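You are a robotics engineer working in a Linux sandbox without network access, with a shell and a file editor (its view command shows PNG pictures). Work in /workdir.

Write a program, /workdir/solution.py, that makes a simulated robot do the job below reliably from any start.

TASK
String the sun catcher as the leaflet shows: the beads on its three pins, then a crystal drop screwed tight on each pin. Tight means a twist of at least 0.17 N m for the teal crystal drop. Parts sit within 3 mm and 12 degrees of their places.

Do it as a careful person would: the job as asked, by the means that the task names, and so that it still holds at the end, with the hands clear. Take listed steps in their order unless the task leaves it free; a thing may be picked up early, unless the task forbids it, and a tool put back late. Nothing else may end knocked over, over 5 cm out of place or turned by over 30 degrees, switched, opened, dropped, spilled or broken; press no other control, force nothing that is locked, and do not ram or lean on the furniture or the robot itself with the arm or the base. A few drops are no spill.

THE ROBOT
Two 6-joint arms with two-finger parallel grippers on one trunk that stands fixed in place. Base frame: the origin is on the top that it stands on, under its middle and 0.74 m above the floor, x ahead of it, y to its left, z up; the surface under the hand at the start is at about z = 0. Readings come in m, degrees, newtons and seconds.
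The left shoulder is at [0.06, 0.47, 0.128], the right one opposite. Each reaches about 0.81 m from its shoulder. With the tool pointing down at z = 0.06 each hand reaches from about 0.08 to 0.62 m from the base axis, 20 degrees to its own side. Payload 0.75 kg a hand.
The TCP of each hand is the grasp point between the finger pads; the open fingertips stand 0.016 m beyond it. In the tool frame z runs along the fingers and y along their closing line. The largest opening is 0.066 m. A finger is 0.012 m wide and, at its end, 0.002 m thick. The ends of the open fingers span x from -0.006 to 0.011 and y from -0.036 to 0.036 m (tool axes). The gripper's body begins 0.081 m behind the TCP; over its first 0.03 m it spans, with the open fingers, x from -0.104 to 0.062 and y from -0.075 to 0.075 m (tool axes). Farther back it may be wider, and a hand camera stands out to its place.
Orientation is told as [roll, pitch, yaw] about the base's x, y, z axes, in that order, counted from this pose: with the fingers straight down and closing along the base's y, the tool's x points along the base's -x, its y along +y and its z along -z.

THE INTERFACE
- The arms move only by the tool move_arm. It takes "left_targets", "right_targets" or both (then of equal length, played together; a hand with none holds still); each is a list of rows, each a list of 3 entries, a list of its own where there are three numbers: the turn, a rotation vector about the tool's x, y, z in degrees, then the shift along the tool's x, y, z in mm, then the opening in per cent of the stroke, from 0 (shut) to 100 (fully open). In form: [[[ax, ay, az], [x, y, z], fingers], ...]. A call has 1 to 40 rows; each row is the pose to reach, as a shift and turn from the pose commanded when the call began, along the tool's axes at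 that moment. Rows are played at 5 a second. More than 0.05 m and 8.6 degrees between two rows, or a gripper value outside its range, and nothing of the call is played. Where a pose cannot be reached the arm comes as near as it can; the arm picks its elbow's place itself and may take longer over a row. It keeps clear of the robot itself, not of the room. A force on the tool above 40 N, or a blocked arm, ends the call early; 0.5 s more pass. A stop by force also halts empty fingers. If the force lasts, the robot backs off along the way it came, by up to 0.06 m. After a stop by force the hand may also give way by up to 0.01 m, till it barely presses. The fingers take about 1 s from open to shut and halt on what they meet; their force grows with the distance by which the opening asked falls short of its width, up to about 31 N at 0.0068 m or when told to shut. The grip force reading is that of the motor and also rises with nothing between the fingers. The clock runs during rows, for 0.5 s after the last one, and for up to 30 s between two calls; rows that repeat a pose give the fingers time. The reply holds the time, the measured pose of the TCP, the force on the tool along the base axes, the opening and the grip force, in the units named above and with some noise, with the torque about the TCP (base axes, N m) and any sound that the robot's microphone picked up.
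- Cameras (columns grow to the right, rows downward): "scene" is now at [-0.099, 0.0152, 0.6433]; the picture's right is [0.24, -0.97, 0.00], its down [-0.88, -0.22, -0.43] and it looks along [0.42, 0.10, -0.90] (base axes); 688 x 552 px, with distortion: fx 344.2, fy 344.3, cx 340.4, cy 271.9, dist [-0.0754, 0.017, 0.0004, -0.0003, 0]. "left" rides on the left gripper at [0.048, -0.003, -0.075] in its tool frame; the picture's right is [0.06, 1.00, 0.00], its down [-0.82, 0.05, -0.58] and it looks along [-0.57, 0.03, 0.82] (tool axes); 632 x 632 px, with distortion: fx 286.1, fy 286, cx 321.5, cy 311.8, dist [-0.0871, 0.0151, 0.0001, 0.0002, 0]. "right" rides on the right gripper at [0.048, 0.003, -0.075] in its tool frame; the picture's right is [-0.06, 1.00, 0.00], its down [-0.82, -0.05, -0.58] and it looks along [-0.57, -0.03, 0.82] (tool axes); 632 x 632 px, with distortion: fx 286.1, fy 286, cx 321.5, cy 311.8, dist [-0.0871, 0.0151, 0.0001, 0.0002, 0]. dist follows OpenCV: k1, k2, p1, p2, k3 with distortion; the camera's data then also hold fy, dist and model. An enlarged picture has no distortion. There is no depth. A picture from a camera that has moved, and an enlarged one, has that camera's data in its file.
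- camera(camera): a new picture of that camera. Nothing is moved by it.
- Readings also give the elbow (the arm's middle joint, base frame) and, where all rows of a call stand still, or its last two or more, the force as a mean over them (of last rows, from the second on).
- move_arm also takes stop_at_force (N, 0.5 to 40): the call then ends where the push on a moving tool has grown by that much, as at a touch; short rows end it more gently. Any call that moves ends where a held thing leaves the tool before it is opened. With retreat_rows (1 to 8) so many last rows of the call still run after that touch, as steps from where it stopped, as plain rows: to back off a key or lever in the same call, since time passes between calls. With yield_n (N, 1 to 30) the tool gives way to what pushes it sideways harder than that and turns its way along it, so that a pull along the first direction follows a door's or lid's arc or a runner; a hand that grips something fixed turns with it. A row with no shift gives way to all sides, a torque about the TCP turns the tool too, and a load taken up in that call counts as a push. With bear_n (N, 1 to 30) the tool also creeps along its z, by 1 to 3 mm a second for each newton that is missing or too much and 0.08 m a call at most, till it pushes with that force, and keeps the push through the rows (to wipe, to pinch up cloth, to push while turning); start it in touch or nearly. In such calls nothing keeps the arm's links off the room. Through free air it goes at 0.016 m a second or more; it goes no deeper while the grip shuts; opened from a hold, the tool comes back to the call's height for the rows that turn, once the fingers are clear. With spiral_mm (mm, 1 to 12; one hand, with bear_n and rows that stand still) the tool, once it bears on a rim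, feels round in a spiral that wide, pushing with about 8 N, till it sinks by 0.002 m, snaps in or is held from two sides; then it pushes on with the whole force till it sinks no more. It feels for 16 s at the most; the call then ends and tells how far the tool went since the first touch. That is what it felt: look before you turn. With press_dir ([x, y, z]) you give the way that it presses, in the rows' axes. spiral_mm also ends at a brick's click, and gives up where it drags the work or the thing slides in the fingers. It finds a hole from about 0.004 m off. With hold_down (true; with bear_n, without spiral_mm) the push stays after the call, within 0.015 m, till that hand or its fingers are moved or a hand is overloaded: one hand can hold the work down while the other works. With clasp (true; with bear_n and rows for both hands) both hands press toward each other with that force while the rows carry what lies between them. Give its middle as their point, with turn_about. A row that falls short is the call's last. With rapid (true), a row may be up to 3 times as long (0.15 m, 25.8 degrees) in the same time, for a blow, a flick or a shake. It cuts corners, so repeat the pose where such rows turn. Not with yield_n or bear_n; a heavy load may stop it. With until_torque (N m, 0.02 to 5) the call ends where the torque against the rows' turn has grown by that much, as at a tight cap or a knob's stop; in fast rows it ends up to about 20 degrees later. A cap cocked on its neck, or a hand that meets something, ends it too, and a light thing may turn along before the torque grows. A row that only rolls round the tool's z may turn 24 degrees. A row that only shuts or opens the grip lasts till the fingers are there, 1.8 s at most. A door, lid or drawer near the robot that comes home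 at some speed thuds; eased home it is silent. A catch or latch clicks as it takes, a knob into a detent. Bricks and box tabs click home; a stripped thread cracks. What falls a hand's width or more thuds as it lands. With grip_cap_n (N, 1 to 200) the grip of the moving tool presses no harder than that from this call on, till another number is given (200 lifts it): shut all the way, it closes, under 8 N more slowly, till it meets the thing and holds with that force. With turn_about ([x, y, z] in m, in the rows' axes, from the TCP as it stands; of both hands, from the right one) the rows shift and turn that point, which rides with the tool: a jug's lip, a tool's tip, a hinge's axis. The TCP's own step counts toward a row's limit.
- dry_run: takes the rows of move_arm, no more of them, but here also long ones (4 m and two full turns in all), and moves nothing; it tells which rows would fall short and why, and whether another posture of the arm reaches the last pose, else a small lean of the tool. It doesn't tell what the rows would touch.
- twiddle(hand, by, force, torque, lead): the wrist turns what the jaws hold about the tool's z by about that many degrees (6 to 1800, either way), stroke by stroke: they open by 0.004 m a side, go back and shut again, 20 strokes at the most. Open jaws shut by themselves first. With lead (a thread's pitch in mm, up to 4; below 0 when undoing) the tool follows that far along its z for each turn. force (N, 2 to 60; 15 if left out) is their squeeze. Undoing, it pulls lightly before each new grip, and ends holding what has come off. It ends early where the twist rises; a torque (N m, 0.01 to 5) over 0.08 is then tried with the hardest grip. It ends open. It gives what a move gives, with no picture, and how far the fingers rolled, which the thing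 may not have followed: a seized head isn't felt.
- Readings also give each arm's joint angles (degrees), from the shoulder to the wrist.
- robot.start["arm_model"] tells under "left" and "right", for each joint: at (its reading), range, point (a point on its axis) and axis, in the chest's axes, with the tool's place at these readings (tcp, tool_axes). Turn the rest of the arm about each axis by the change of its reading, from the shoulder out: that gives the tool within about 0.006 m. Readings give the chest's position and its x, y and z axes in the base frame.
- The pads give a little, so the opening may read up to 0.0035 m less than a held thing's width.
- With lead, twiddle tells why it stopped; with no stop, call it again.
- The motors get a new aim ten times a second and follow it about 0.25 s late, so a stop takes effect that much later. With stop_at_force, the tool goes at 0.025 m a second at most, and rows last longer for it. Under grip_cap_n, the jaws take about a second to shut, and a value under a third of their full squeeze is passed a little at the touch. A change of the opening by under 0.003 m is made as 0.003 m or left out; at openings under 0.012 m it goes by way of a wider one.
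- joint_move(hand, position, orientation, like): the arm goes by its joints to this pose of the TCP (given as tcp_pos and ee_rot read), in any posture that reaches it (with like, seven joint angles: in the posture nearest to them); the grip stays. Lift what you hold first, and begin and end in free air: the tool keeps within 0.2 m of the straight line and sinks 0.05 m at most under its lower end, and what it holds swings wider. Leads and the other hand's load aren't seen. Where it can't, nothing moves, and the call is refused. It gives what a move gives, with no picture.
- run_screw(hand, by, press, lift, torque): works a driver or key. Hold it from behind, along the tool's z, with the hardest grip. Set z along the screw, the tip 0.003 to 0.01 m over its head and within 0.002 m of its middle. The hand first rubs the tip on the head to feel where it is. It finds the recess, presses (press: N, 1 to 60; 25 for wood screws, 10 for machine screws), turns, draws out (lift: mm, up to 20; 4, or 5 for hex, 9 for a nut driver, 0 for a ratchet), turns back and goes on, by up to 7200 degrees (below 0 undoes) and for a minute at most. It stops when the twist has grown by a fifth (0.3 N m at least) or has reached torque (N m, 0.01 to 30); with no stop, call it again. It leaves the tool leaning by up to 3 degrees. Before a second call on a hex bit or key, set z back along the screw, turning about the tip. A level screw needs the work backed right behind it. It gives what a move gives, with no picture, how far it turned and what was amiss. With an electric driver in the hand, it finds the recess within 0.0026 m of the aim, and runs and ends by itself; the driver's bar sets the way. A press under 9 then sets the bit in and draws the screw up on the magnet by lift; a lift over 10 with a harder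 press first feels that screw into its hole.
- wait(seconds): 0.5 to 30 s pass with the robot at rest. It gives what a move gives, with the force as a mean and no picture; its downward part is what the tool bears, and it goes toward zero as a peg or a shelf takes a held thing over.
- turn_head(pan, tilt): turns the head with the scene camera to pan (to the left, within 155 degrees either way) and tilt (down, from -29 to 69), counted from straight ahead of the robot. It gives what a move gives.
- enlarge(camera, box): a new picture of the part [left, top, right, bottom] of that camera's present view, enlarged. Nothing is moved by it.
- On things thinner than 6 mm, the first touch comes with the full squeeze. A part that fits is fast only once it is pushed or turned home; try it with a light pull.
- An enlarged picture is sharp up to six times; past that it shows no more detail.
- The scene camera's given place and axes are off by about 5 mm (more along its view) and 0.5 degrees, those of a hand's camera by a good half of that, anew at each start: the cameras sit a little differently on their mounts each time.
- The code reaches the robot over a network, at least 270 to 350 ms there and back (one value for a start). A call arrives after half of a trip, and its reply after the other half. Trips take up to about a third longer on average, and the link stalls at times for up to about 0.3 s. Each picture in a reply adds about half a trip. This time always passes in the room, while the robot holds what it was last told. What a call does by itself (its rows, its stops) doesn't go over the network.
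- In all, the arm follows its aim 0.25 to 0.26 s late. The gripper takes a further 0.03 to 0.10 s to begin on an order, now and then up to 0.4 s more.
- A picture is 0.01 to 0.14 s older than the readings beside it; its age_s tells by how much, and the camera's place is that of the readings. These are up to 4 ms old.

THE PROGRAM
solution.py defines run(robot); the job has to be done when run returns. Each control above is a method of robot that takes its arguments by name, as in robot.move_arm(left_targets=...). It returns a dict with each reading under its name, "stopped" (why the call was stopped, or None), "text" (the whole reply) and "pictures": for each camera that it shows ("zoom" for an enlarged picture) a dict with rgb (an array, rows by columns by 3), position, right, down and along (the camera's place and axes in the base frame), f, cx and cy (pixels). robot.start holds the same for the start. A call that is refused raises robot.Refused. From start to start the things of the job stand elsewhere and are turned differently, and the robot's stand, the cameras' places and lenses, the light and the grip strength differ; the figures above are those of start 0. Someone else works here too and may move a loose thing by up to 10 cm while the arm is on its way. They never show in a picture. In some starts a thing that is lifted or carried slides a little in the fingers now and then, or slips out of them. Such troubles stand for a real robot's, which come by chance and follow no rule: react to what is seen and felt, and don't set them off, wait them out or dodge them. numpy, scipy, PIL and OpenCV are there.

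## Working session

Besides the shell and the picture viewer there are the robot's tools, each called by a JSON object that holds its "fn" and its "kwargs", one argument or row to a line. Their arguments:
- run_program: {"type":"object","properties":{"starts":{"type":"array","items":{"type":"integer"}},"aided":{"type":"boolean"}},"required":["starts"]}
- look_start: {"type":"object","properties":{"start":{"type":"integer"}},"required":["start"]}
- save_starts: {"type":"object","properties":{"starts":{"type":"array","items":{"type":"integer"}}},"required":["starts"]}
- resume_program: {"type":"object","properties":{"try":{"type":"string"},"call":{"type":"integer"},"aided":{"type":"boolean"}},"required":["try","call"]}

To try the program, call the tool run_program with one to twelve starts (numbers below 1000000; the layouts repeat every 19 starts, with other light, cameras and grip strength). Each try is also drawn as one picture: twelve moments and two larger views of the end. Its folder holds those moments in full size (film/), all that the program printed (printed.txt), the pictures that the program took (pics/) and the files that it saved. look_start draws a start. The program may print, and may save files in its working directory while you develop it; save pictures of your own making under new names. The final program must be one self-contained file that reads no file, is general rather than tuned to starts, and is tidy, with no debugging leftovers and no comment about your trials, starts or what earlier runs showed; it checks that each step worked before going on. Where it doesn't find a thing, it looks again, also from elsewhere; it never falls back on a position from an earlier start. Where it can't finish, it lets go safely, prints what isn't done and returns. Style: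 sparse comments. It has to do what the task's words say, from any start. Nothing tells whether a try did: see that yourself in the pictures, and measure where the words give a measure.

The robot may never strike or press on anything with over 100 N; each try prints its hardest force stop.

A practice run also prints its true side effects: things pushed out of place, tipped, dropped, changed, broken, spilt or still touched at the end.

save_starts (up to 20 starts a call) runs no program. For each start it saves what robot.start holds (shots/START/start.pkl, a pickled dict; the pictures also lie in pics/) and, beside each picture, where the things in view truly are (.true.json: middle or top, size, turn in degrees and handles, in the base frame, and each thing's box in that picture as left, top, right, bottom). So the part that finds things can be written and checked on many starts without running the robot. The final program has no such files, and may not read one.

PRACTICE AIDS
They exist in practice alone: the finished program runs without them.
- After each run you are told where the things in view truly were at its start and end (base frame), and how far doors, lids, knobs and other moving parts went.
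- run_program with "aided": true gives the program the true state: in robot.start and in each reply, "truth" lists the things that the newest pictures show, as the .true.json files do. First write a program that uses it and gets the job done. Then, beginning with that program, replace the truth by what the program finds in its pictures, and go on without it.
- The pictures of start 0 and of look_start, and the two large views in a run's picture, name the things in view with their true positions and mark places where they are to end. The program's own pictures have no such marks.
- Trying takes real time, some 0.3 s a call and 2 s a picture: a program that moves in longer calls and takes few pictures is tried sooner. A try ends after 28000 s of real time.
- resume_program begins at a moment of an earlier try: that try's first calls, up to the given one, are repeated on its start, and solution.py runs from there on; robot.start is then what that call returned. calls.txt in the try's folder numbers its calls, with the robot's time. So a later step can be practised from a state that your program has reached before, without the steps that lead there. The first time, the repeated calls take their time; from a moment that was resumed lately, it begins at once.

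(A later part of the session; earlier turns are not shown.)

```bash
cd /workdir; cat src/h_job.py src/g_sight.py src/f_room.py
```

```text
# ---------------------------------------------------------------- getting about and looking

def grid(*axes):
    return [axis.ravel() for axis in np.meshgrid(*axes)]


def tilt_of(pose):
    return angle(pose[:3, 2], UP)


class Bench:
    """Both arms at the table: moves them clear of things and keeps the map of it."""

    def __init__(self, robot):
        self.robot, self.room = robot, Room()
        self.left, self.right = self.arms = Arm(robot, "left"), Arm(robot, "right")
        self.calibration = Calibration(self.arms, self.room)
        self.head_lens = View(robot.start["pictures"]["scene"])
        self.parked, self.calibrated = set(), set()

    def follow(self, arm, goal):
        path = find_way(arm, goal, self.room.balls())
        if path is None or not arm.reaches(path):
            raise Trouble(f"the {arm.side} arm has no clear way")
        arm.play(path)

    def park(self, arm):
        if arm not in self.parked:
            self.follow(arm, arm.solve(frame(DOWNWARD, [250, 480 * arm.sign, 230]))[0])
            self.parked.add(arm)

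    def travel(self, arm, goal):
        self.park(self.right if arm is self.left else self.left)
        self.parked.discard(arm)
        self.follow(arm, goal)

    def rate(self, arm, poses, opening, balls, load=None):
        """Joint angles for the poses, and a cost that is infinite where one is out of reach or not clear."""
        joints, found = arm.solve(poses)
        cost = np.full(len(poses), np.inf)
        for some in np.array_split(np.flatnonzero(found), found.sum() // 200 + 1):
            if len(some):
                spare = clearance(arm, joints[some], opening, balls, load)
                cost[some] = np.where(spare > 0, (np.maximum(12 - spare, 0) / 6) ** 2, np.inf)
        return joints, cost + np.maximum(np.abs(joints[:, 5]) - 150 * DEG, 0) / (10 * DEG)

    def survey(self):
        """Maps the table from the head's camera."""
        for arm in self.arms:
            self.park(arm)
        view = take_picture(self.robot, "scene", self.head_lens)
        if self.room.stand is None:
            self.find_stand(view)
        camera = self.calibration.head_camera(view.told)
        flat = Flat(view, camera)
        self.room.feet = flat.sheets(self.room.stand[0, 3] + 50)
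        screens = self.room.screens()
        hidden = [thing for thing in self.room.things if not thing.misses
                  and any(screen.hides(flat.eye, thing.place[None], 6)[0] for screen in screens)]
        seen = self.room.recognise(flat.spots(screens))
        self.room.things = seen + [thing for thing in hidden if thing not in seen]
        log("map", self.room.stand[:2, 3], " ".join(f"{t.name}:{t.place[0]:.0f},{t.place[1]:.0f}" for t in self.room.things))  #D

    def find_stand(self, overview):
        for guess in Flat(overview, overview.told).plates():
            view = take_picture(self.robot, "scene", self.head_lens, carry(inverse(overview.told) @ guess, 60 * UP), 110)
            fit = fit_stand(view, self.room, inverse(view.told) @ guess, 10, 1.5 * DEG)
            show("head", view, fit, STAND, inverse(view.told) @ guess)  #D
            if fit:
                self.room.stand = guess
                self.calibration.head = (view.told, *Calibration.weighed(fit))
                self.calibration.update()
                return
        raise Trouble("the stand is not in sight")

    def sight_stand(self, arm, shift, tilt):
        """The stand's pose as the arm sees it now, or None; the look also goes into the calibration."""
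        view = arm.look(carry(inverse(arm.camera(arm.joints)) @ self.room.stand, 70 * UP), 90 + 2 * shift)
        guess, covers = inverse(arm.camera(view.joints)) @ self.room.stand, finger_covers(arm)
        if arm.kind:
            covers += [(solid, inverse(arm.mount()) @ arm.held, 1) for solid in arm.kind.solids]
        fit = fit_stand(view, self.room, guess, shift, tilt, covers)
        show("stand", view, fit, STAND, guess)  #D
        if not fit:
            return None
        self.calibration.stands[arm].append((view.joints, *Calibration.weighed(fit)))
        self.calibration.update()
        return arm.camera(view.joints) @ fit.pose

    def glimpse_stand(self, arm):
        """A rough first calibration from the outline of the stand's plate."""
        view = arm.look()
        camera = arm.camera(view.joints)
        plates = [pose for pose in Flat(view, camera).plates() if length((pose - self.room.stand)[:3, 3]) < 110]
        if plates:
            pose = inverse(camera) @ plates[0]
            doubt = block_diag(spread(40, 4, pose[:3, 3]), spread(1.5 * DEG, 20 * DEG, pose[:3, 2]))
            self.calibration.stands[arm] = [(view.joints, pose, np.linalg.cholesky(np.linalg.inv(doubt)).T)]
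            self.calibration.update()
        return bool(plates)

    def calibrate(self, arm):
        """Looks at the fingertips, and at the stand from postures as unlike as may be."""
        yaw, lean, cant, away = grid(np.arange(12) * 30 * DEG, np.array([-20, 0, 25]) * DEG,
                                     np.array([-25, 0, 25]) * DEG, [185, 260])
        rotations = pointing_down(yaw, lean, cant)
        poses = frame(rotations, carry(self.room.stand, 50 * UP) - rotations[:, :, 2] * away[:, None])
        joints, cost = self.rate(arm, poses, arm.opening, self.room.balls() + [0, 0, 0, 12])
        plainness = away / 100 + np.abs(lean) + np.abs(cant) + np.abs(joints[:, 5]) / 5
        joints = joints[cost < 1][np.argsort(plainness[cost < 1])]
        visited, seen = [], 0
        while seen < (6 if arm is self.left else 4) and len(visited) < min(12, len(joints)):
            apart = [length((joints - other) * [1, 1, 1, 1, 1, 0.4]) for other in visited]
            visited.append(joints[np.min(apart, axis=0).argmax() if apart else 0])
            try:
                self.travel(arm, visited[-1])
            except Trouble:
                continue
            if self.calibration.seats[arm] is None:
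                self.calibration.seats[arm] = fit_fingers(arm.look(carry(inverse(arm.mount()), FINGERTIP), 42), arm)
            if seen or self.glimpse_stand(arm):
                seen += self.sight_stand(arm, *((6, 2 * DEG) if seen < 3 else (3, 0.8 * DEG))) is not None
                if seen == 1:
                    del self.calibration.stands[arm][:-1]
        log("cal", arm.side, seen, len(visited), arm.errors[:10] / DEG, arm.errors[10:13], arm.errors[13:] / DEG, self.room.stand[:2, 3], "t", arm.time)  #D
        if seen < 3 or self.calibration.seats[arm] is None:
            raise Trouble(f"the {arm.side} hand's camera does not make out the stand")
        self.calibrated.add(arm)

    def inspect(self, arm, thing):
        """Finds a thing again under the hand and measures how it lies. False if it is not there."""
        kind, view = KINDS[thing.name], arm.look()
        camera = arm.camera(view.joints)
        spots = [spot for spot in Flat(view, camera).spots(self.room.screens()) if length(spot[1] - thing.place) < 70]
        alike = sorted((place for name, place in spots if name == thing.name), key=lambda p: length(p - thing.place))
        place = alike[0] if alike and length(alike[0] - thing.place) < 25 else thing.place
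        self.room.things += [other for other in self.room.recognise(spots)
                             if other not in self.room.things and length(other.place - place) > 22]
        view = arm.look(carry(inverse(camera), place), kind.bulk + 7)

        def fitted(rotations, tilt):
            heights = np.array([kind.resting(rotation) for rotation in rotations])
            centres = place + np.outer(heights - place[2], camera[:3, 3] - place) / (camera[2, 3] - place[2])
            return fit_part(view, kind, inverse(camera) @ frame(rotations, centres), 7, tilt, finger_covers(arm))

        fit = fitted(np.array(spun(kind, np.eye(4) if thing.pose is None else thing.pose))[:, :3, :3], 3 * DEG)
        if not convincing(fit, kind) or kind is DROP and thing.pose is None:
            fit = max(fit, fitted(tumbled(kind), 12 * DEG), key=lambda fit: fit.merit)
        show(kind.name, view, fit, kind.solids, inverse(camera) @ frame(None, place))  #D
        pose = camera @ fit.pose
        height = kind.resting(pose[:3, :3])
        if fit.share < 0.55 or abs(pose[2, 3] - height) > 9:
            return False
        self.calibration.heights[arm].append((view.joints, fit.pose, height))
        self.calibration.update()
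        thing.pose = arm.camera(view.joints) @ fit.pose
        thing.place = thing.pose[:3, 3]
        log(" at", thing.place, "dz", pose[2, 3] - height, "tilt", tilt_of(thing.pose) / DEG)  #D
        return True

    def sight_held(self, arm):
        """Measures anew how the part sits in the fingers."""
        kind, guess = arm.kind, inverse(arm.mount()) @ arm.held
        if not arm.holds():
            raise Trouble(f"the {kind.name} part is not in the hand")
        view = arm.look(guess[:3, 3], kind.bulk + 5)
        fit = fit_part(view, kind, spun(kind, guess), 4, 6 * DEG, finger_covers(arm))
        if not convincing(fit, kind):
            rolled = frame(turn(np.outer(np.arange(-6, 7) * 12 * DEG, [0, 1, 0])) @ arm.held[:3, :3], arm.held[:3, 3])
            wider = fit_part(view, kind, inverse(arm.mount()) @ rolled, 8, 10 * DEG, finger_covers(arm))
            fit = max(fit, wider, key=lambda fit: fit.merit)
        show(kind.name, view, fit, kind.solids, guess)  #D
        if fit.share < 0.45:
            raise Trouble(f"the {kind.name} part is not made out in the hand")
        arm.held = arm.mount() @ fit.pose
        if kind is not DROP and arm.held[2, 2] > 0:
            arm.held = arm.held @ frame(DOWNWARD)
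        log(" held", arm.held[:3, 3], np.degrees(arm.held[:2, 2]), "width", arm.width)  #D

    def sight_seat(self, pin, kind):
        """Whether such a part is seen in its place on the pin."""
        arm, seat = self.left, self.room.stand @ self.room.seat(pin, kind)
        view = arm.look(carry(inverse(arm.camera(arm.joints)), seat[:3, 3]), kind.bulk + 5)
        guess = inverse(arm.camera(view.joints)) @ seat
        fit = fit_part(view, kind, spun(kind, guess), 3, 4 * DEG, finger_covers(arm))
        show("seat " + kind.name, view, fit, kind.solids, guess)  #D
        off, ray = gap(fit.pose, guess)[:3], unit(guess[:3, 3])
        log(" seat", (arm.camera(view.joints) @ fit.pose)[:3, 3] - seat[:3, 3])  #D
        return fit.share > 0.55 and length(np.cross(off, ray)) < 2.5 and abs(off @ ray) < 7

# ---------------------------------------------------------------- close looks and calibration

def fingers(opening):
    return [Solid((FINGER + [0, opening / 2, 0]) * [1, side, 1]) for side in (-1, 1)]


def finger_covers(arm):
    return [(finger, inverse(arm.mount()), 0.7) for finger in fingers(arm.width)]


def fit_fingers(view, arm):
    """Where the spot between the fingertips lies in the camera's frame, or None."""
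    pose, solids = inverse(arm.mount()) @ frame(None, FINGERTIP), [Solid(f.points - FINGERTIP) for f in fingers(arm.width)]
    near = dict(keep=lambda seen: length(seen) > length(pose[:3, 3]) - 22)
    start, _ = slide(view, solids, pose, 7 * view.focal[0] / pose[2, 3], 0.07, **near)
    fit = Fit(view, solids, start, np.diag(1 / np.repeat([5, 0.4 * DEG], 3) ** 2), pose, **near)
    show("fingers", view, fit, solids, pose)  #D
    return fit.pose[:3, 3] if fit.share > 0.7 else None


def stand_covers(room, pose):
    covers = [(clamp, pose, 1.0) for clamp in CLAMPS]
    return covers + [(solid, pose @ seat, 1.5) for kind, seat in room.seated() for solid in kind.solids]


def fit_stand(view, room, pose, shift, tilt, covers=()):
    """Fits the stand, expected at pose in the camera's frame within shift (mm) and tilt."""
    weights = np.diag(1 / np.repeat([shift, tilt], 3) ** 2)
    reach = 2 * shift * view.focal[0] / pose[2, 3] + 3
    steps = np.arange(-2, 3) * 0.8 * tilt if tilt > 0.6 * DEG else np.array([-1, 0, 1]) * tilt
    start, starts = pose, []
    for axis in (2, 1, 0, 2, 1):
        covered = [*covers, *stand_covers(room, start)]
        tries = [slide(view, STAND, start @ frame(turn(step * np.eye(3)[axis])), reach, shift / pose[2, 3], covers=covered)
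                 for step in steps * (0.5 if len(starts) > 2 * len(steps) else 1)]
        starts += tries
        start = max(tries, key=lambda entry: entry[1])[0]
        reach = min(reach, 10)
    covered = [*covers, *stand_covers(room, start)]
    fits = [Fit(view, STAND, start, weights, pose, (4, 3, 2, 1.5), covers=covered)
            for start, _ in sorted(starts, key=lambda entry: -entry[1])[:10:2]]
    fit = max(fits, key=lambda fit: fit.merit)
    return fit if fit.share > 0.55 and fit.count > 80 else None


def fit_part(view, kind, poses, shift, tilt, covers=()):
    """The best fit of a part from among these starting poses in the camera's frame."""
    starts = []
    for pose in poses:
        reach = shift * view.focal[0] / pose[2, 3]
        start, score = slide(view, kind.solids, pose, reach, min(shift / pose[2, 3], 0.04), covers=covers)
        starts.append((score, start, pose))
    fits = []
    for _, start, pose in sorted(starts, key=lambda entry: -entry[0])[:4 + len(poses) // 6]:
        spin = np.pi / kind.facets if kind.facets else 1e-3
        doubt = block_diag(shift ** 2 * np.eye(3), spread(spin, tilt, pose[:3, 2]))
        fits.append(Fit(view, kind.solids, start, np.linalg.inv(doubt), pose, (8, 6, 4, 3, 2, 1.5), covers=covers))
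    fit = max(fits, key=lambda fit: fit.merit)
    if kind.facets and len(poses) > 3:
        fits.append(fit_part(view, kind, spun(kind, fit.pose), 2, tilt, covers))
    return max(fits, key=lambda fit: fit.merit)


def spun(kind, pose):
    """The pose at some turns about the hole, enough to meet a faceted part's."""
    angles = np.arange(3) * 2 * np.pi / (3 * kind.facets) if kind.facets else [0]
    return [pose @ frame(turn(UP * a)) for a in angles]


def tumbled(kind):
    """Orientations in which a part may have come to lie."""
    tilts = (0, 90) if kind is DROP else (0, 25, 48, 70, 90)
    rotations = [turn(UP * heading) @ turn([0, tilt * DEG, 0]) for tilt in tilts
                 for heading in np.linspace(0, 2 * np.pi, int(1 + 19 * np.sin(tilt * DEG)), endpoint=False)]
    return np.array(rotations) @ turn(UP * np.pi / (kind.facets or 1))


def convincing(fit, kind):
    return fit.share > 0.6 and (kind is DROP or fit.rim_share > 0.4 or fit.merit > 1.2)


class Calibration:
    """Works out the arms' and cameras' errors and the stand's place from all that was seen."""

    def __init__(self, arms, room):
        self.arms, self.room = arms, room
        self.head_errors, self.head = np.zeros(6), None
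        self.stands = {arm: [] for arm in arms}
        self.heights = {arm: [] for arm in arms}
        self.seats = {arm: None for arm in arms}

    @staticmethod
    def weighed(fit):
        doubt = 4 * np.linalg.inv(fit.information) + np.diag(np.repeat([0.6, 0.15 * DEG], 3) ** 2)
        return fit.pose, np.linalg.cholesky(np.linalg.inv(doubt)).T

    def head_camera(self, told, errors=None):
        errors = self.head_errors if errors is None else errors
        return told @ frame(turn(errors[3:]), errors[:3])

    def misfits(self, values):
        stand = frame(turn(UP * values[2]), [*values[:2], 0])
        misfits = [values[3:9] / np.r_[5, 5, 9, np.full(3, 0.6 * DEG)]]
        if self.head is not None:
            told, pose, weights = self.head
            misfits.append(weights @ gap(pose, inverse(self.head_camera(told, values[3:9])) @ stand))
        for arm, errors in zip(self.arms, values[9:].reshape(2, -1)):
            misfits.append(errors / Arm.DOUBT)
            if self.stands[arm]:
                joints, poses, weights = map(np.array, zip(*self.stands[arm]))
                misfits.append((weights @ gap(poses, inverse(arm.camera(joints, errors)) @ stand)[..., None]).ravel())
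            if self.heights[arm]:
                joints, poses, heights = map(np.array, zip(*self.heights[arm]))
                misfits.append(((arm.camera(joints, errors) @ poses)[:, 2, 3] - heights) / 1.5)
            if self.seats[arm] is not None:
                misfits.append((carry(arm.mount(errors), self.seats[arm]) - FINGERTIP) / 0.2)
        return np.concatenate(misfits)

    def update(self):
        stand = self.room.stand
        values = np.r_[stand[:2, 3], turn_of(stand[:3, :3])[2], self.head_errors, *(arm.errors for arm in self.arms)]
        scale = np.r_[5, 5, DEG, np.repeat([5, DEG], 3), Arm.DOUBT, Arm.DOUBT]
        values = least_squares(self.misfits, values, x_scale=scale, loss="soft_l1", f_scale=2.5, ftol=1e-4).x
        self.room.stand = frame(turn(UP * values[2]), [*values[:2], 0])
        self.head_errors = values[3:9]
        for arm, errors in zip(self.arms, values[9:].reshape(2, -1)):
            arm.errors = errors

# ---------------------------------------------------------------- keeping clear

def balls_along(start, end, radius, spacing):
    points = np.linspace(start, end, int(length(np.subtract(end, start)) / spacing) + 2)
    return np.c_[points, np.full(len(points), radius)]


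class Thing:
    """Something loose on the table. Its pose is known once a hand has had a close look."""

    def __init__(self, name, place, pose=None):
        self.name, self.place, self.pose = name, place, pose
        self.misses, self.tried = 0, []


class Room:
    """The stand, the loose things and all else that the hands keep clear of."""

    SHEET_RISE = (140, 265)

    def __init__(self):
        self.stand, self.feet, self.things = None, [], []
        self.strung = [[], [], []]

    def recognise(self, spots):
        """The things for these spots: those known at such a place already, else new ones."""
        things = []
        for name, place in spots:
            if -20 < place[0] < 590 and -480 < place[1] < 560:
                known = [thing for thing in self.things if thing.name == name and length(thing.place - place) < 16]
                if known and known[0].pose is None:
                    known[0].place = place
                things.append(known[0] if known else Thing(name, place))
        return things

    def seat(self, pin, kind, below=None):
        """Where a part ends up on a pin, in the stand's frame."""
        below = self.strung[pin] if below is None else below
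        return frame(None, [*TIPS[pin, :2], BAR_TOP + sum(2 * other.half for other in below) + kind.half])

    def seated(self):
        return [(kind, self.seat(pin, kind, string[:n])) for pin, string in enumerate(self.strung)
                for n, kind in enumerate(string)]

    def sheet(self, foot, margin=0):
        along = unit(foot[1] - foot[0])
        ends = foot + np.outer([-margin, margin], along)
        return np.vstack([ends, ends + self.SHEET_RISE[0] * np.cross(along, UP) + self.SHEET_RISE[1] * UP])

    def screens(self):
        """Bodies whose colours are not to be taken for loose things."""
        bodies = [np.vstack([self.sheet(foot, 8) + [x, 0, 0] for x in (-4, 20)]) for foot in self.feet]
        bodies += [lathe([(58, 0), (30, 170)], 12), block([-200, -32, 100], [10, 32, 170]),
                   np.vstack([ring(32, 170, 8), ring(32, 480, 8) - [170, 0, 0]])]
        bodies += [lathe([(104, 0), (104, 20), (65, 150)], 12) + [60, y, 0] for y in (-470, 470)]
        fixtures = [block([-37, -82, 0], [37, 82, 13]), block([-18, -73, 0], [18, 73, 45])]
        fixtures += [carry(seat, kind.points * 1.3) for kind, seat in self.seated()]
        return [Solid(points) for points in bodies + [carry(self.stand, points) for points in fixtures]]

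    def balls(self, spared=None, pin=None):
        """Obstacles as rows of x, y, z and radius, without a thing or a pin that is to be touched."""
        balls = [balls_along([0, 0, 0], [0, 0, 140], 38, 20), balls_along([0, 0, 140], [-170, 0, 480], 38, 25),
                 np.c_[ring(42, 0, 12), np.full(12, 20)]]
        for y in (-470, 470):
            balls += [balls_along([60, y, 30], [60, y, 130], 72, 25),
                      np.c_[ring(88, 6, 36) + [60, y, 0], np.full(36, 16)]]
        for foot in self.feet:
            a, b, c, d = self.sheet(foot)
            balls += [balls_along(a + t * (c - a), b + t * (d - b), 13, 26) for t in np.linspace(0, 1, 12)]
        if self.stand is not None:
            own = [balls_along([x, -74, 6], [x, 74, 6], 8, 10) for x in (-29, 29)]
            own += [balls_along([-29, y, 6], [29, y, 6], 8, 10) for y in (-74, 74)]
            own += [balls_along([x, -61, 31], [x, 61, 31], 12, 12) for x in (-8, 8)]
            own += [balls_along(tip * [1, 1, 0], tip, 4, 5) for n, tip in enumerate(TIPS) if n != pin]
            own += [[[*seat[:3, 3], kind.bulk + 1]] for kind, seat in self.seated()
                    if pin is None or seat[1, 3] != TIPS[pin, 1]]
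            own = np.vstack(own)
            balls.append(np.c_[carry(self.stand, own[:, :3]), own[:, 3]])
        balls += [[[*thing.place, 22 if thing.name == "teal" else 13]] for thing in self.things if thing is not spared]
        return np.vstack(balls)


def clearance(arm, joints, opening, balls, load=None):
    """For each posture, the gap that hand, forearm and load (a ball in the tool's frame) keep."""
    tool, _, pivots = arm.links(joints)
    near = length(balls[:, :3] - tool[:, None, :3, 3]).min(0) < 480
    balls = balls[near]
    local = carry(inverse(tool), balls[:, :3]).astype(np.float32)
    beside = local.copy()
    beside[..., 1] = np.abs(local[..., 1]) - opening / 2
    gaps = (beside @ FINGER_PLANES[:, :3].T + FINGER_PLANES[:, 3]).max(-1)
    for low, high in HAND_BOXES.astype(np.float32):
        gaps = np.minimum(gaps, length(np.maximum(np.maximum(low - local, local - high), 0)))
    forearm, offsets = (pivots[:, 4] - pivots[:, 2])[:, None], balls[:, :3] - pivots[:, None, 2]
    share = np.clip((offsets * forearm).sum(-1) / (forearm ** 2).sum(-1), 0, 1)
    gaps = np.minimum(gaps, length(offsets - share[..., None] * forearm) - 40)
    if load is not None:
        gaps = np.minimum(gaps, length(local - load[:3]) - load[3])
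    corners = np.vstack([block(low, high) for low, high in HAND_BOXES])
    return np.minimum((gaps - balls[:, 3]).min(1), carry(tool, corners)[..., 2].min(1) - 5)


def find_way(arm, goal, balls):
    """Joint angles that lead to the goal clear of everything, or None."""
    ends, opening, load = np.array([arm.joints, goal]), max(arm.opening, arm.width), arm.load()
    poses = arm.tool(ends)
    at_ends = clearance(arm, ends, opening, balls, load)

    def lifted(end, height):
        place = poses[end, :3, 3]
        inward = unit((arm.shoulder - place) * [1, 1, 0])
        tries = shifted(poses[end], np.outer([0, 25, 50, 80, 120], inward) + UP * max(height - place[2], 0))
        joints, found = arm.solve(tries, np.tile(ends[end], (5, 1)))
        return joints[found][:1]

    def hub(place):
        joints, found = arm.solve(frame(pointing_down(np.arange(12) * 30 * DEG), np.multiply(place, [1, arm.sign, 1])))
        return joints[found][np.argsort(np.abs(joints[found, 5] - ends[:, 5].mean()))[:1]]

    routes = [[]] + [[lifted(0, z), lifted(1, z)] for z in (110, 160, 215, 250)]
    routes += [[lifted(0, z), hub([x, y, z]), lifted(1, z)]
               for z in (130, 220) for x, y in ((170, 230), (170, 90), (260, 300))]
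    best = (-np.inf, None)
    for route in routes:
        stops = np.vstack([ends[0], *route, ends[1]])
        legs = [arm.line(a, b, 12) for a, b in zip(stops, stops[1:]) if np.abs(a - b).max() > 1e-4]
        if not legs or any(leg is None for leg in legs):
            continue
        path = np.vstack(legs)
        tools = arm.tool(path)
        away = length(tools[:, None, :3, 3] - poses[:, :3, 3])
        wanted = np.minimum(12, (at_ends - 2 + 0.2 * away).min(1))
        spare = (clearance(arm, path, opening, balls, load) - wanted).min()
        spare = min(spare, (tools[:, 2, 3] - np.minimum(60, poses[:, 2, 3].min() - 2)).min())
        if spare > best[0]:
            best = spare, np.vstack([arm.line(a, b) for a, b in zip(stops, stops[1:]) if np.abs(a - b).max() > 1e-4])
        if spare >= 0:
            break
    return best[1] if best[0] > -6 else None
```

```bash
cd /workdir; cat src/a_geom.py src/b_fit.py src/c_shapes.py src/e_plan.py dev/debug.py dev/build.sh
```

```text
"""Strings the sun catcher. Lengths are in mm, angles in radians unless named otherwise."""
import cv2
import numpy as np
from scipy.linalg import block_diag
from scipy.optimize import least_squares
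from scipy.spatial import ConvexHull
from scipy.spatial.transform import Rotation

DEG = np.pi / 180
UP = np.array([0.0, 0.0, 1.0])
DOWNWARD = np.diag([-1.0, 1.0, -1.0])


# ---------------------------------------------------------------- geometry

def turn(vector):
    return Rotation.from_rotvec(vector).as_matrix()


def turn_of(matrix):
    return Rotation.from_matrix(matrix).as_rotvec()


def frame(rotation=None, origin=(0, 0, 0)):
    rotation = np.eye(3) if rotation is None else rotation
    pose = np.zeros(np.broadcast_shapes(np.shape(rotation)[:-2], np.shape(origin)[:-1]) + (4, 4))
    pose[..., :3, :3], pose[..., :3, 3], pose[..., 3, 3] = rotation, origin, 1
    return pose


def inverse(pose):
    return np.linalg.inv(pose)


def carry(pose, points):
    points = np.asarray(points, float)
    if points.ndim == 1:
        return pose[..., :3, :3] @ points + pose[..., :3, 3]
    return points @ np.swapaxes(pose[..., :3, :3], -1, -2) + pose[..., None, :3, 3]


def shifted(pose, shift):
    return frame(pose[..., :3, :3], pose[..., :3, 3] + shift)


def nudged(pose, step):
    return frame(turn(step[..., 3:]) @ pose[..., :3, :3], pose[..., :3, 3] + step[..., :3])


def gap(pose, other):
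    """The step that nudges other to pose."""
    rotation = pose[..., :3, :3] @ np.swapaxes(other[..., :3, :3], -1, -2)
    return np.concatenate([pose[..., :3, 3] - other[..., :3, 3], turn_of(rotation)], -1)


def length(vector):
    return np.linalg.norm(vector, axis=-1)


def unit(vector):
    return vector / np.linalg.norm(vector, axis=-1, keepdims=True)


def angle(a, b):
    return np.arctan2(np.linalg.norm(np.cross(a, b)), np.dot(a, b))


def swing(a, b):
    """The least rotation that takes direction a to direction b."""
    axis = np.cross(a, b)
    if np.linalg.norm(axis) < 1e-9:
        axis = np.cross(a, [0.3, 0.5, 0.8])
    return turn(unit(axis) * angle(a, b))


def squared(matrix):
    u, _, v = np.linalg.svd(np.asarray(matrix, float))
    return u @ v


def pointing_down(yaw, lean=0.0, cant=0.0):
    """Tool orientation; a positive lean tips the hand's camera side toward the table."""
    angles = np.stack(np.broadcast_arrays(yaw, cant, -np.asarray(lean)), -1)
    return Rotation.from_euler("ZXY", angles).as_matrix() @ DOWNWARD


def spread(along, across, axis):
    """A covariance with one deviation along the axis and another across it."""
    part = np.outer(axis, axis) / np.dot(axis, axis)
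    return along ** 2 * part + across ** 2 * (np.eye(3) - part)


# ---------------------------------------------------------------- fitting shapes to pictures

OUTLINE, CREASE, RIM = range(3)


class View:
    """A picture and its lens. Points are given in the camera's frame."""

    def __init__(self, picture):
        self.rgb = np.asarray(picture["rgb"])
        self.focal = np.array([picture["f"], picture.get("fy", picture["f"])], float)
        self.centre = np.array([picture["cx"], picture["cy"]], float)
        self.dist = np.array(picture.get("dist", np.zeros(5)), float)
        axes = np.array([picture["right"], picture["down"], picture["along"]]).T
        self.told = frame(squared(axes), 1000 * np.array(picture["position"]))
        self.size = np.array(self.rgb.shape[1::-1])
        self._tones = None

    def _bend(self, flat):
        k1, k2, p1, p2, k3 = self.dist
        x, y = flat[..., 0], flat[..., 1]
        r = x * x + y * y
        gain = 1 + r * (k1 + r * (k2 + r * k3))
        return np.stack([x * gain + 2 * p1 * x * y + p2 * (r + 2 * x * x),
                         y * gain + p1 * (r + 2 * y * y) + 2 * p2 * x * y], -1)

    def project(self, points):
        points = np.asarray(points, float)
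        flat = points[..., :2] / np.maximum(points[..., 2:], 1e-3)
        return self._bend(np.clip(flat, -3, 3)) * self.focal + self.centre

    def rays(self, pixels):
        bent = (np.asarray(pixels, float) - self.centre) / self.focal
        flat = bent.copy()
        for _ in range(12):
            flat += bent - self._bend(flat)
        return np.concatenate([flat, np.ones_like(flat[..., :1])], -1)

    def shows(self, pixels, margin=0):
        return np.all((pixels >= margin) & (pixels <= self.size - 1 - margin), -1)

    def tones(self):
        if self._tones is None:
            logs = cv2.GaussianBlur(np.log(self.rgb.astype(np.float32) + 25), (0, 0), 0.9)
            light = logs.mean(2, keepdims=True)
            self._tones = np.concatenate([light, 1.3 * (logs - light)], 2)
        return self._tones


def sample(image, pixels):
    pixels = np.asarray(pixels, np.float32)
    return cv2.remap(image, pixels[..., 0], pixels[..., 1], cv2.INTER_LINEAR,
                     borderMode=cv2.BORDER_REPLICATE)


class Solid:
    """A convex body. Edges sharper than crease show as lines, the others only in outline."""

    def __init__(self, points, crease=np.pi):
        self.points = np.asarray(points, float)
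        hull = ConvexHull(self.points)
        self.planes = np.unique(hull.equations.round(6), axis=0)
        face, corner = np.nonzero(hull.neighbors > np.arange(len(hull.simplices))[:, None])
        ends = np.stack([hull.simplices[face, (corner + k) % 3] for k in (1, 2)], 1)
        normals = np.stack([hull.equations[face, :3], hull.equations[hull.neighbors[face, corner], :3]], 1)
        bend = np.arccos(np.clip((normals[:, 0] * normals[:, 1]).sum(1), -1, 1))
        real = bend > 0.01
        self.ends, self.normals, self.sharp = self.points[ends[real]], normals[real], bend[real] > crease
        self.rim = np.zeros(len(self.ends), bool)

    def bored(self, radius, height, sides, sharp):
        """Adds the rim of a hole in the face at this height."""
        corners = ring(radius, height, sides)
        ends = np.stack([corners, np.roll(corners, -1, 0)], 1)
        face = np.tile(np.sign(height) * UP, (sides, 1))
        wall = face if sharp else 0.15 * face - unit(ends.mean(1) * [1, 1, 0])
        self.ends = np.concatenate([self.ends, ends])
        self.normals = np.concatenate([self.normals, np.stack([face, wall], 1)])
        self.sharp = np.r_[self.sharp, np.full(sides, sharp)]
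        self.rim = np.r_[self.rim, np.ones(sides, bool)]
        return self

    def edges(self, eye):
        facing = (self.normals * (eye - self.ends.mean(1))[:, None]).sum(2) > 0
        outline = facing[:, 0] != facing[:, 1]
        seen = (outline | self.sharp & facing.any(1)) & (facing[:, 0] | ~self.rim)
        return self.ends[seen], np.where(self.rim, RIM, np.where(outline, OUTLINE, CREASE))[seen]

    def hides(self, eye, points, margin=0.0):
        """Which points lie behind or in this body, seen from eye."""
        normals = self.planes[:, :3]
        room = margin - self.planes[:, 3] - normals @ eye
        rate = (points - eye) @ normals.T
        reach = room / np.where(np.abs(rate) < 1e-9, 1e-9, rate)
        enter = np.where(rate < 0, reach, 0).max(1)
        return enter < np.minimum(np.where(rate >= 0, reach, np.inf).min(1), 1)


def ring(radius, height, sides, phase=0.0):
    a = phase + np.arange(sides) * 2 * np.pi / sides
    return np.stack([radius * np.cos(a), radius * np.sin(a), np.full(sides, float(height))], 1)


def lathe(profile, sides):
    return np.concatenate([ring(r, z, sides) for r, z in profile])


def block(low, high, bevel=0.0):
    low, high = np.array(low, float), np.array(high, float)
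    signs = np.array([[x, y, z] for x in (-1, 1) for y in (-1, 1) for z in (-1, 1)])
    core = (low + high) / 2 + signs * ((high - low) / 2 - bevel)
    if not bevel:
        return core
    ways = np.vstack([np.eye(3), (1 - np.eye(3)) / np.sqrt(2)])
    return np.concatenate([core + bevel * signs * way for way in ways])


def edge_points(view, solids, pose, spacing, covers=(), keep=None):
    """Points along the visible edges (in the shape's frame), their pixels, normals and role."""
    eye = inverse(pose)[:3, 3]
    found = []
    for solid in solids:
        ends, role = solid.edges(eye)
        pixels = view.project(carry(pose, ends))
        spans = length(pixels[:, 1] - pixels[:, 0])
        total = np.cumsum(spans)
        at = np.arange(spacing / 2, total[-1], max(spacing, total[-1] / 1500))
        edge = np.searchsorted(total, at)
        along = ends[edge, 1] - ends[edge, 0]
        points = ends[edge, 1] - along * ((total[edge] - at) / spans[edge])[:, None]
        free = np.ones(len(points), bool)
        for other in solids:
            if other is not solid:
                free &= ~other.hides(eye, points + 0.4 * unit(eye - points), 0.05)
        found.append((points[free], unit(along[free]), role[edge][free]))
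    points, along, role = (np.concatenate(part) for part in zip(*found))
    seen = carry(pose, points)
    pixels = view.project(seen)
    free = view.shows(pixels, 4) & (seen[:, 2] > 5)
    for solid, place, margin in covers:
        back = inverse(place)
        free &= ~solid.hides(back[:3, 3], carry(back, seen), margin)
    if keep is not None:
        free &= keep(seen)
    way = unit(view.project(carry(pose, points[free] + 0.01 * along[free])) - pixels[free])
    return points[free], pixels[free], way[:, ::-1] * [1, -1], role[free]


def edge_strength(view, pixels, normals, reach):
    """How much of a sharp edge lies at each whole step along the normals."""
    steps = np.arange(-reach - 5, reach + 6)
    line = pixels[:, None] + normals[:, None] * steps[:, None]
    side = normals[:, None, ::-1] * [1, -1]
    tones = sum(sample(view.tones(), line + k * side) for k in (-2, -1, 0, 1, 2)) / 5
    slope = (tones[:, 2:] - tones[:, :-2]) / 2
    strength = np.linalg.norm(slope, axis=2)
    return np.maximum(strength[:, 4:-4] - np.minimum(strength[:, :-8], strength[:, 8:]), 0)


def pixel_rates(view, pose, points, normals):
    """How far each edge point moves along its normal for each part of a nudge."""
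    arms = points @ pose[:3, :3].T
    seen = arms + pose[:3, 3]
    base = view.project(seen)
    rate = np.stack([((view.project(seen + 0.01 * e) - base) * normals).sum(1) for e in np.eye(3)], 1) / 0.01
    return np.hstack([rate, np.cross(arms, rate)])


def saturated(strength):
    return strength ** 2 / (strength ** 2 + 0.012 ** 2)


def slide(view, solids, pose, reach, depth=0.0, **hidden):
    """The best of the poses within reach pixels and a share depth of the distance, and its score."""
    points, pixels, normals, _ = edge_points(view, solids, pose, 6, **hidden)
    if len(points) < 12:
        return pose, 0.0
    rates = pixel_rates(view, pose, points, normals)[:, :3]
    origin = pose[:3, 3]
    stride = max(1.5, reach / 12)
    swell = np.abs(rates @ origin).max() * depth
    far = int(1.5 * reach + swell + 3)
    table = cv2.GaussianBlur(saturated(edge_strength(view, pixels, normals, far)), (0, 0), 0.6 * stride, sigmaY=0.01)
    across = np.linspace(-reach, reach, 2 * int(reach / stride) + 1) * origin[2] / view.focal[0]
    deeper = np.linspace(-depth, depth, 2 * int(swell / stride) + 1) if swell >= stride else [0.0]
    u, v, d = (g.ravel() for g in np.meshgrid(across, across, deeper))
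    steps = np.c_[u, v, 0 * u] + d[:, None] * origin
    index = np.clip(np.rint(steps @ rates.T).astype(int) + far, 0, 2 * far)
    score = table[np.arange(len(points)), index].mean(1)
    return shifted(pose, steps[score.argmax()]), float(score.max())


class Fit:
    """Pulls a shape's pose onto the edges of a picture, held to prior by the weights."""

    def __init__(self, view, solids, pose, weights, prior=None, windows=(5, 3, 2, 1.5), **hidden):
        prior = pose if prior is None else prior
        self.pose, self.information = pose, weights
        self.share = self.rim_share = self.count = self.merit = 0
        for window in windows:
            points, pixels, normals, role = edge_points(view, solids, self.pose, 4, **hidden)
            if len(points) < 20:
                return
            reach = int(2.5 * window) + 2
            strength = edge_strength(view, pixels, normals, reach)
            offsets = np.arange(-reach, reach + 1)
            peak = np.zeros_like(strength)
            inner = strength[:, 1:-1]
            peak[:, 1:-1] = saturated(inner) * (inner >= strength[:, :-2]) * (inner > strength[:, 2:])
            rates = pixel_rates(view, self.pose, points, normals)
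            away, step, rows = gap(self.pose, prior), np.zeros(6), np.arange(len(points))
            for _ in range(4):
                moved = rates @ step
                best = (peak * np.exp(-0.5 * ((offsets - moved[:, None]) / window) ** 2)).argmax(1)
                best = np.clip(best, 1, 2 * reach - 1)
                a, b, c = (strength[rows, best + k] for k in (-1, 0, 1))
                target = offsets[best] + np.clip(0.5 * (a - c) / np.minimum(a - 2 * b + c, -1e-9), -0.5, 0.5)
                trust = peak[rows, best] / (1 + ((target - moved) / (0.5 * window)) ** 2)
                self.information = rates.T @ (rates * trust[:, None]) / 2 + weights
                step = np.linalg.solve(self.information, rates.T @ (trust * target) / 2 - weights @ away)
            self.pose = nudged(self.pose, step)
        misfit = target - rates @ step
        good = (np.abs(misfit) < 1.2) & (peak[rows, best] > 0.25)
        self.count = int(good.sum())
        self.share = good[role == OUTLINE].sum() / max((role == OUTLINE).sum(), 20)
        self.rim_share = good[role == RIM].sum() / max((role == RIM).sum(), 5)
        close = peak[rows, best] * np.exp(-0.5 * misfit ** 2)
        self.merit = sum(worth * close[role == part].sum() / max((role == part).sum(), least)
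                         for part, worth, least in ((OUTLINE, 1, 20), (CREASE, 0.5, 40), (RIM, 0.4, 5)))
        self.edges = points, pixels + normals * target[:, None], normals, good, misfit  #D



# ---------------------------------------------------------------- the kit

class Kind:
    """A kind of part. Its frame lies in its middle, with z along the hole."""

    def __init__(self, name, solids, facets=0):
        self.name, self.solids, self.facets = name, solids, facets
        self.points = np.concatenate([solid.points for solid in solids])
        self.half = -self.points[:, 2].min()
        self.width = 2 * length(self.points[:, :2]).max()
        self.bulk = length(self.points).max()

    def resting(self, rotation):
        """The height of its middle when it lies on the table like this."""
        return -(self.points @ rotation[2]).min()


def bead(name, profile, mouth, facets=0):
    both = [(r, -z) for r, z in profile if z > 0] + profile
    solid = Solid(lathe(both, facets or 36), 0.2 if facets else 0.75)
    for sign in (1, -1):
        solid.bored(mouth[0], sign * mouth[1], facets or 24, bool(facets))
    return Kind(name, [solid], facets)


def arc(radius, half):
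    return [(radius * np.cos(a), radius * np.sin(a)) for a in np.linspace(0, np.arcsin(half / radius), 7)]


GOLD = bead("gold", [(8, 3.8), (7.3, 4.5), (6, 5)], (2.36, 4.3))
RED = bead("red", arc(10.42, 8.5), (2.3, 8))
WHITE = bead("white", arc(9.5, 7.5), (2.32, 6.8))
ORANGE = bead("orange", [(12, 4.5), (7, 9.5)], (3.1, 9.5), 12)
BLUE = bead("blue", [(8.42, 0), (7.66, 7.8), (6, 10)], (2.17, 9.2))
GREEN = bead("green", [(9, 4.5), (6, 7.5)], (3.1, 7.5), 12)
DROP = Kind("teal", [Solid(lathe([(7.2, -18.5), (7.7, -18), (7.7, -10.3), (7.2, -9.8)], 32)),
                     Solid(lathe([(6.4, -9.8), (10, -4.6), (10, 4.35), (5.5, 13.3), (0.8, 18.3)], 8), 0.15)], 8)
KINDS = {kind.name: kind for kind in (GOLD, RED, WHITE, ORANGE, BLUE, GREEN, DROP)}

BAR_TOP = 45.9
TIPS = np.array([[0, 0, 163.3], [0, 55, 112.2], [0, -55, 112.2]])
STRINGS = ([GOLD, RED, WHITE, ORANGE, WHITE, BLUE, GREEN], [GOLD, BLUE, WHITE, GREEN], [GOLD, BLUE, WHITE, GREEN])
STAND = [Solid(block([-34.7, -79.7, 1.6], [34.7, 79.7, 14], 1.3)),
         Solid(block([-3.9, -69.7, 38.5], [3.9, 69.7, BAR_TOP], 0.4))]
STAND += [Solid(lathe([(1.4, BAR_TOP - 0.3), (1.4, z - 1), (0.9, z)], 16) + [x, y, 0]) for x, y, z in TIPS]
CLAMPS = [Solid(block([-16, y - 17.7, 13], [16, y + 17.7, 41])) for y in (-45, 45)]

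FINGERTIP = np.array([3.0, 0, 16])
FINGER = np.array([[-2.05, -0.1, 16], [8.05, -0.1, 16], [-2.05, 1.9, 16], [8.05, 1.9, 16],
                   [-25.5, 6.4, -48], [29.7, 6.4, -48], [-25.5, 23.9, -48], [24, 22, -48],
                   [-24, 9, -66], [24, 9, -66], [-24, 26, -66], [24, 26, -66]])
FINGER_PLANES = Solid(FINGER).planes
HAND_BOXES = np.array([[[-27, -75, -100], [27, 75, -66]], [[26, -12, -92], [62, 12, -68]],
                       [[-106, -23, -132], [-58, 23, -88]], [[-60, -25, -150], [24, 25, -98]],
                       [[-42, -42, -235], [42, 42, -140]]], float)

# ---------------------------------------------------------------- finding things on the table

# Name: hue (degrees), the hue's leeway, least saturation, greatest saturation, lightness range.
COLOURS = {"red": (8, 24, 0.4, 9, -2, 0.3), "orange": (-58, 16, 0.62, 9, -1.2, 0.3),
           "gold": (-77, 13, 0.22, 0.95, -1.2, 0.6), "green": (-153, 16, 0.55, 9, -2, 0.2),
           "teal": (172, 16, 0.18, 0.8, -0.5, 0.5), "blue": (120, 16, 0.4, 9, -2, 0.3),
           "purple": (72, 25, 0.35, 9, -2, 0.3), "white": (0, 180, 0, 0.12, 0.11, 2),
           "black": (0, 180, 0, 0.25, -4, -0.7), "plate": (-163, 35, 0.11, 0.55, -1.6, -0.14)}


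class Flat:
    """A picture laid flat on the table, with colours relative to the bare top."""

    CELL, CORNER, SHAPE, HEIGHT = 1.25, np.array([-90.0, -700.0]), (620, 1040), 8.0

    def __init__(self, view, camera):
        self.eye = camera[:3, 3]
        seen = carry(inverse(camera), self.place(np.stack(np.indices(self.SHAPE), -1)))
        pixels = view.project(seen)
        self.shown = view.shows(pixels) & (seen[..., 2] > 0.5 * length(seen))
        rgb = cv2.GaussianBlur(sample(view.rgb, pixels), (0, 0), 0.8)
        grey = self.shown & (rgb.min(2) > 75) & (rgb.min(2) > 0.7 * rgb.max(2))
        usual = np.median(rgb[grey], axis=0) if grey.any() else np.full(3, 150)
        top = cv2.medianBlur(np.where(grey[..., None], rgb, usual).astype(np.uint8), 61)
        self.brightness = np.log(rgb.mean(2, dtype=np.float32) + 8)
        logs = np.log((rgb + np.float32(8)) / (top + np.float32(8)))
        self.light = logs.mean(2)
        self.colour = (logs[..., 0] - logs[..., 1]) + 1j * (logs[..., 2] - logs[..., 1])

    def place(self, cells):
        flat = self.CORNER + self.CELL * np.asarray(cells)
        return np.concatenate([flat, np.full_like(flat[..., :1], self.HEIGHT)], -1)

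    def patches(self, name, closing=4):
        hue, leeway, pale, rich, dark, bright = COLOURS[name]
        strength = np.abs(self.colour)
        mask = (self.shown & (strength >= pale) & (strength < rich) & (self.light > dark) & (self.light < bright)
                & ((self.colour * np.exp(-1j * hue * DEG)).real >= strength * np.cos(leeway * DEG)))
        mask = cv2.morphologyEx(mask.astype(np.uint8), cv2.MORPH_OPEN, np.ones((closing // 4,) * 2))
        mask = cv2.morphologyEx(mask, cv2.MORPH_CLOSE, np.ones((closing, closing)))
        for outline in cv2.findContours(mask, cv2.RETR_EXTERNAL, cv2.CHAIN_APPROX_SIMPLE)[0]:
            hull = cv2.convexHull(outline)[:, 0, ::-1]
            yield np.ascontiguousarray(hull), cv2.contourArea(outline) * self.CELL ** 2

    def spots(self, screens):
        """The small things in view as (colour, place), leaving out what the screens cover."""
        found = []
        for name in ("teal", "red", "orange", "green", "blue", "purple", "gold", "white", "black"):
            for hull, area in self.patches(name):
                if area < 35:
                    continue
                moments = cv2.moments(hull)
                place = self.place([moments["m10"] / moments["m00"], moments["m01"] / moments["m00"]])
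                stretch = length(self.eye - place) / self.eye[2]
                narrow, wide = np.sort(cv2.minAreaRect(hull)[1]) * self.CELL
                if not (moments["m00"] * self.CELL ** 2 > 75 * stretch and 8 < narrow < 32 and wide < 38 * stretch):
                    continue
                if any(length(place - other) < (27 if (kind, name) == ("teal", "gold") else 14) for kind, other in found):
                    continue
                if not any(screen.hides(self.eye, place[None])[0] for screen in screens):
                    found.append((name, place))
        return found

    def plates(self):
        """Poses of the dark green slabs that could be the stand's plate, the nearest to the eye first."""
        found = []
        for hull, area in self.patches("plate", 13):
            centre, size, spin = cv2.minAreaRect(hull)
            narrow, wide = np.sort(size) * self.CELL
            if area > 2500 and 130 < wide < 210 and 50 < narrow < 115:
                yaw = (spin + (90 if size[0] > size[1] else 0) + 90) % 180 - 90
                found.append(frame(turn(UP * yaw * DEG), self.place(centre) * [1, 1, 0]))
        return sorted(found, key=lambda pose: length(pose[:3, 3] - self.eye))

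    def sheets(self, beyond):
        """The two ends of the foot of each standing leaflet: a long, straight step from top to paper."""
        feet = []
        cells = np.stack(np.indices((self.SHAPE[0] // 2, self.SHAPE[1] // 2)), -1) * 2.0
        evidence = []
        for slope in np.linspace(-0.36, 0.36, 49):
            sheared = cells + slope * (cells[..., 1:] - self.SHAPE[1] / 2) * [1, 0]
            bright = sample(self.brightness, sheared[..., ::-1])
            shown = sample(self.shown.astype(np.float32), sheared[..., ::-1]) > 0.9
            paper, top = np.roll(bright, -1, 0), np.maximum(np.roll(bright, 1, 0), np.roll(bright, 5, 0))
            good = shown & (self.place(sheared)[..., 0] > beyond) & (sheared[..., 0] < self.SHAPE[0] - 4)
            good &= np.minimum(paper, top) > np.median(bright[shown]) - 0.7
            evidence.append((sheared, np.where(good, np.clip(3 * (paper - top) - 0.17, -0.17, 0.1), -0.05)))
        for _ in range(2):
            best = (4.0, None)
            for sheared, step in evidence:
                total = np.cumsum(step, 1)
                gain = total - np.minimum.accumulate(total, 1)
                row, last = np.unravel_index(gain.argmax(), gain.shape)
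                if gain[row, last] > best[0]:
                    best = gain[row, last], sheared[row, [total[row, :last].argmin(), last]]
            if best[1] is None:
                break
            ends = self.place(best[1])
            feet.append(ends + (ends - self.eye) * self.HEIGHT / (self.eye[2] - self.HEIGHT))
            for _, step in evidence:
                step[:, max(int(best[1][0, 1] / 2) - 10, 0):int(best[1][1, 1] / 2) + 10] = -1
        return feet

import pickle,time as _time
np.set_printoptions(suppress=True,linewidth=250,precision=1)
_N=[0]; _FITS=[]
def log(*a): print(*[round(float(x),2) if isinstance(x,(float,np.floating)) else x for x in a])
def show(tag,view,fit,solids,guess):
    _N[0]+=1; im=view.rgb[:,:,::-1].copy()
    def dot(p,c): cv2.circle(im,(int(p[0]*16),int(p[1]*16)),14,c,-1,cv2.LINE_AA,4)
    if fit is not None and hasattr(fit,'edges'):
        P,_,_,good,_=fit.edges
        for p,g in list(zip(view.project(carry(fit.pose,P)),good))[::2]: dot(p,(0,255,0) if g else (0,0,255))
        g=gap(fit.pose,guess); txt='%d %s sh %.2f rim %.2f m %.2f n %d'%(_N[0],tag,fit.share,fit.rim_share,fit.merit,fit.count); print('  #',txt,g[:3],g[3:]/DEG)
    else:
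        for p in edge_points(view,solids,guess,8)[1]: dot(p,(255,0,255))
        txt='%d %s none'%(_N[0],tag); print('  #',txt)
    cv2.putText(im,txt,(4,24),0,0.8,(0,255,255),2); cv2.imwrite('fit%03d.jpg'%_N[0],im)
    _FITS.append(dict(n=_N[0],tag=tag,pic=_NP[0],guess=guess,pose=None if fit is None else fit.pose,joints=getattr(view,'joints',None),widths=[a.width for a in _JOB[0].arms],errors=[a.errors.copy() for a in _JOB[0].arms],strung=[[k.name for k in s] for s in _JOB[0].room.strung]))
_NP=[0]; _tp=take_picture
def take_picture(*a,**k):
    _NP[0]+=1; return _tp(*a,**k)
_JOB=[None]; _ji=Job.__init__
def _init(s,robot): _JOB[0]=s; _ji(s,robot)
Job.__init__=_init
_run=run
def run(robot):
    try: _run(robot)
    except Exception:
        import traceback; print(traceback.format_exc()[-1500:])
    j=_JOB[0]; pickle.dump(dict(fits=_FITS,stand=j.room.stand,errors=[a.errors for a in j.arms],head=j.calibration.head_errors),open('log.pkl','wb')); print(' '*2500)
#!/bin/bash
# build.sh [experiment.py] : debug build;  build.sh final : clean build
cd /workdir
if [ "$1" = final ]; then cat src/*.py | grep -v '#D$' > solution.py; else (cat src/*.py; [ -n "$1" ] && cat "$1"; cat dev/debug.py) > solution.py; fi
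python3 -m py_compile solution.py; wc -l solution.py
```

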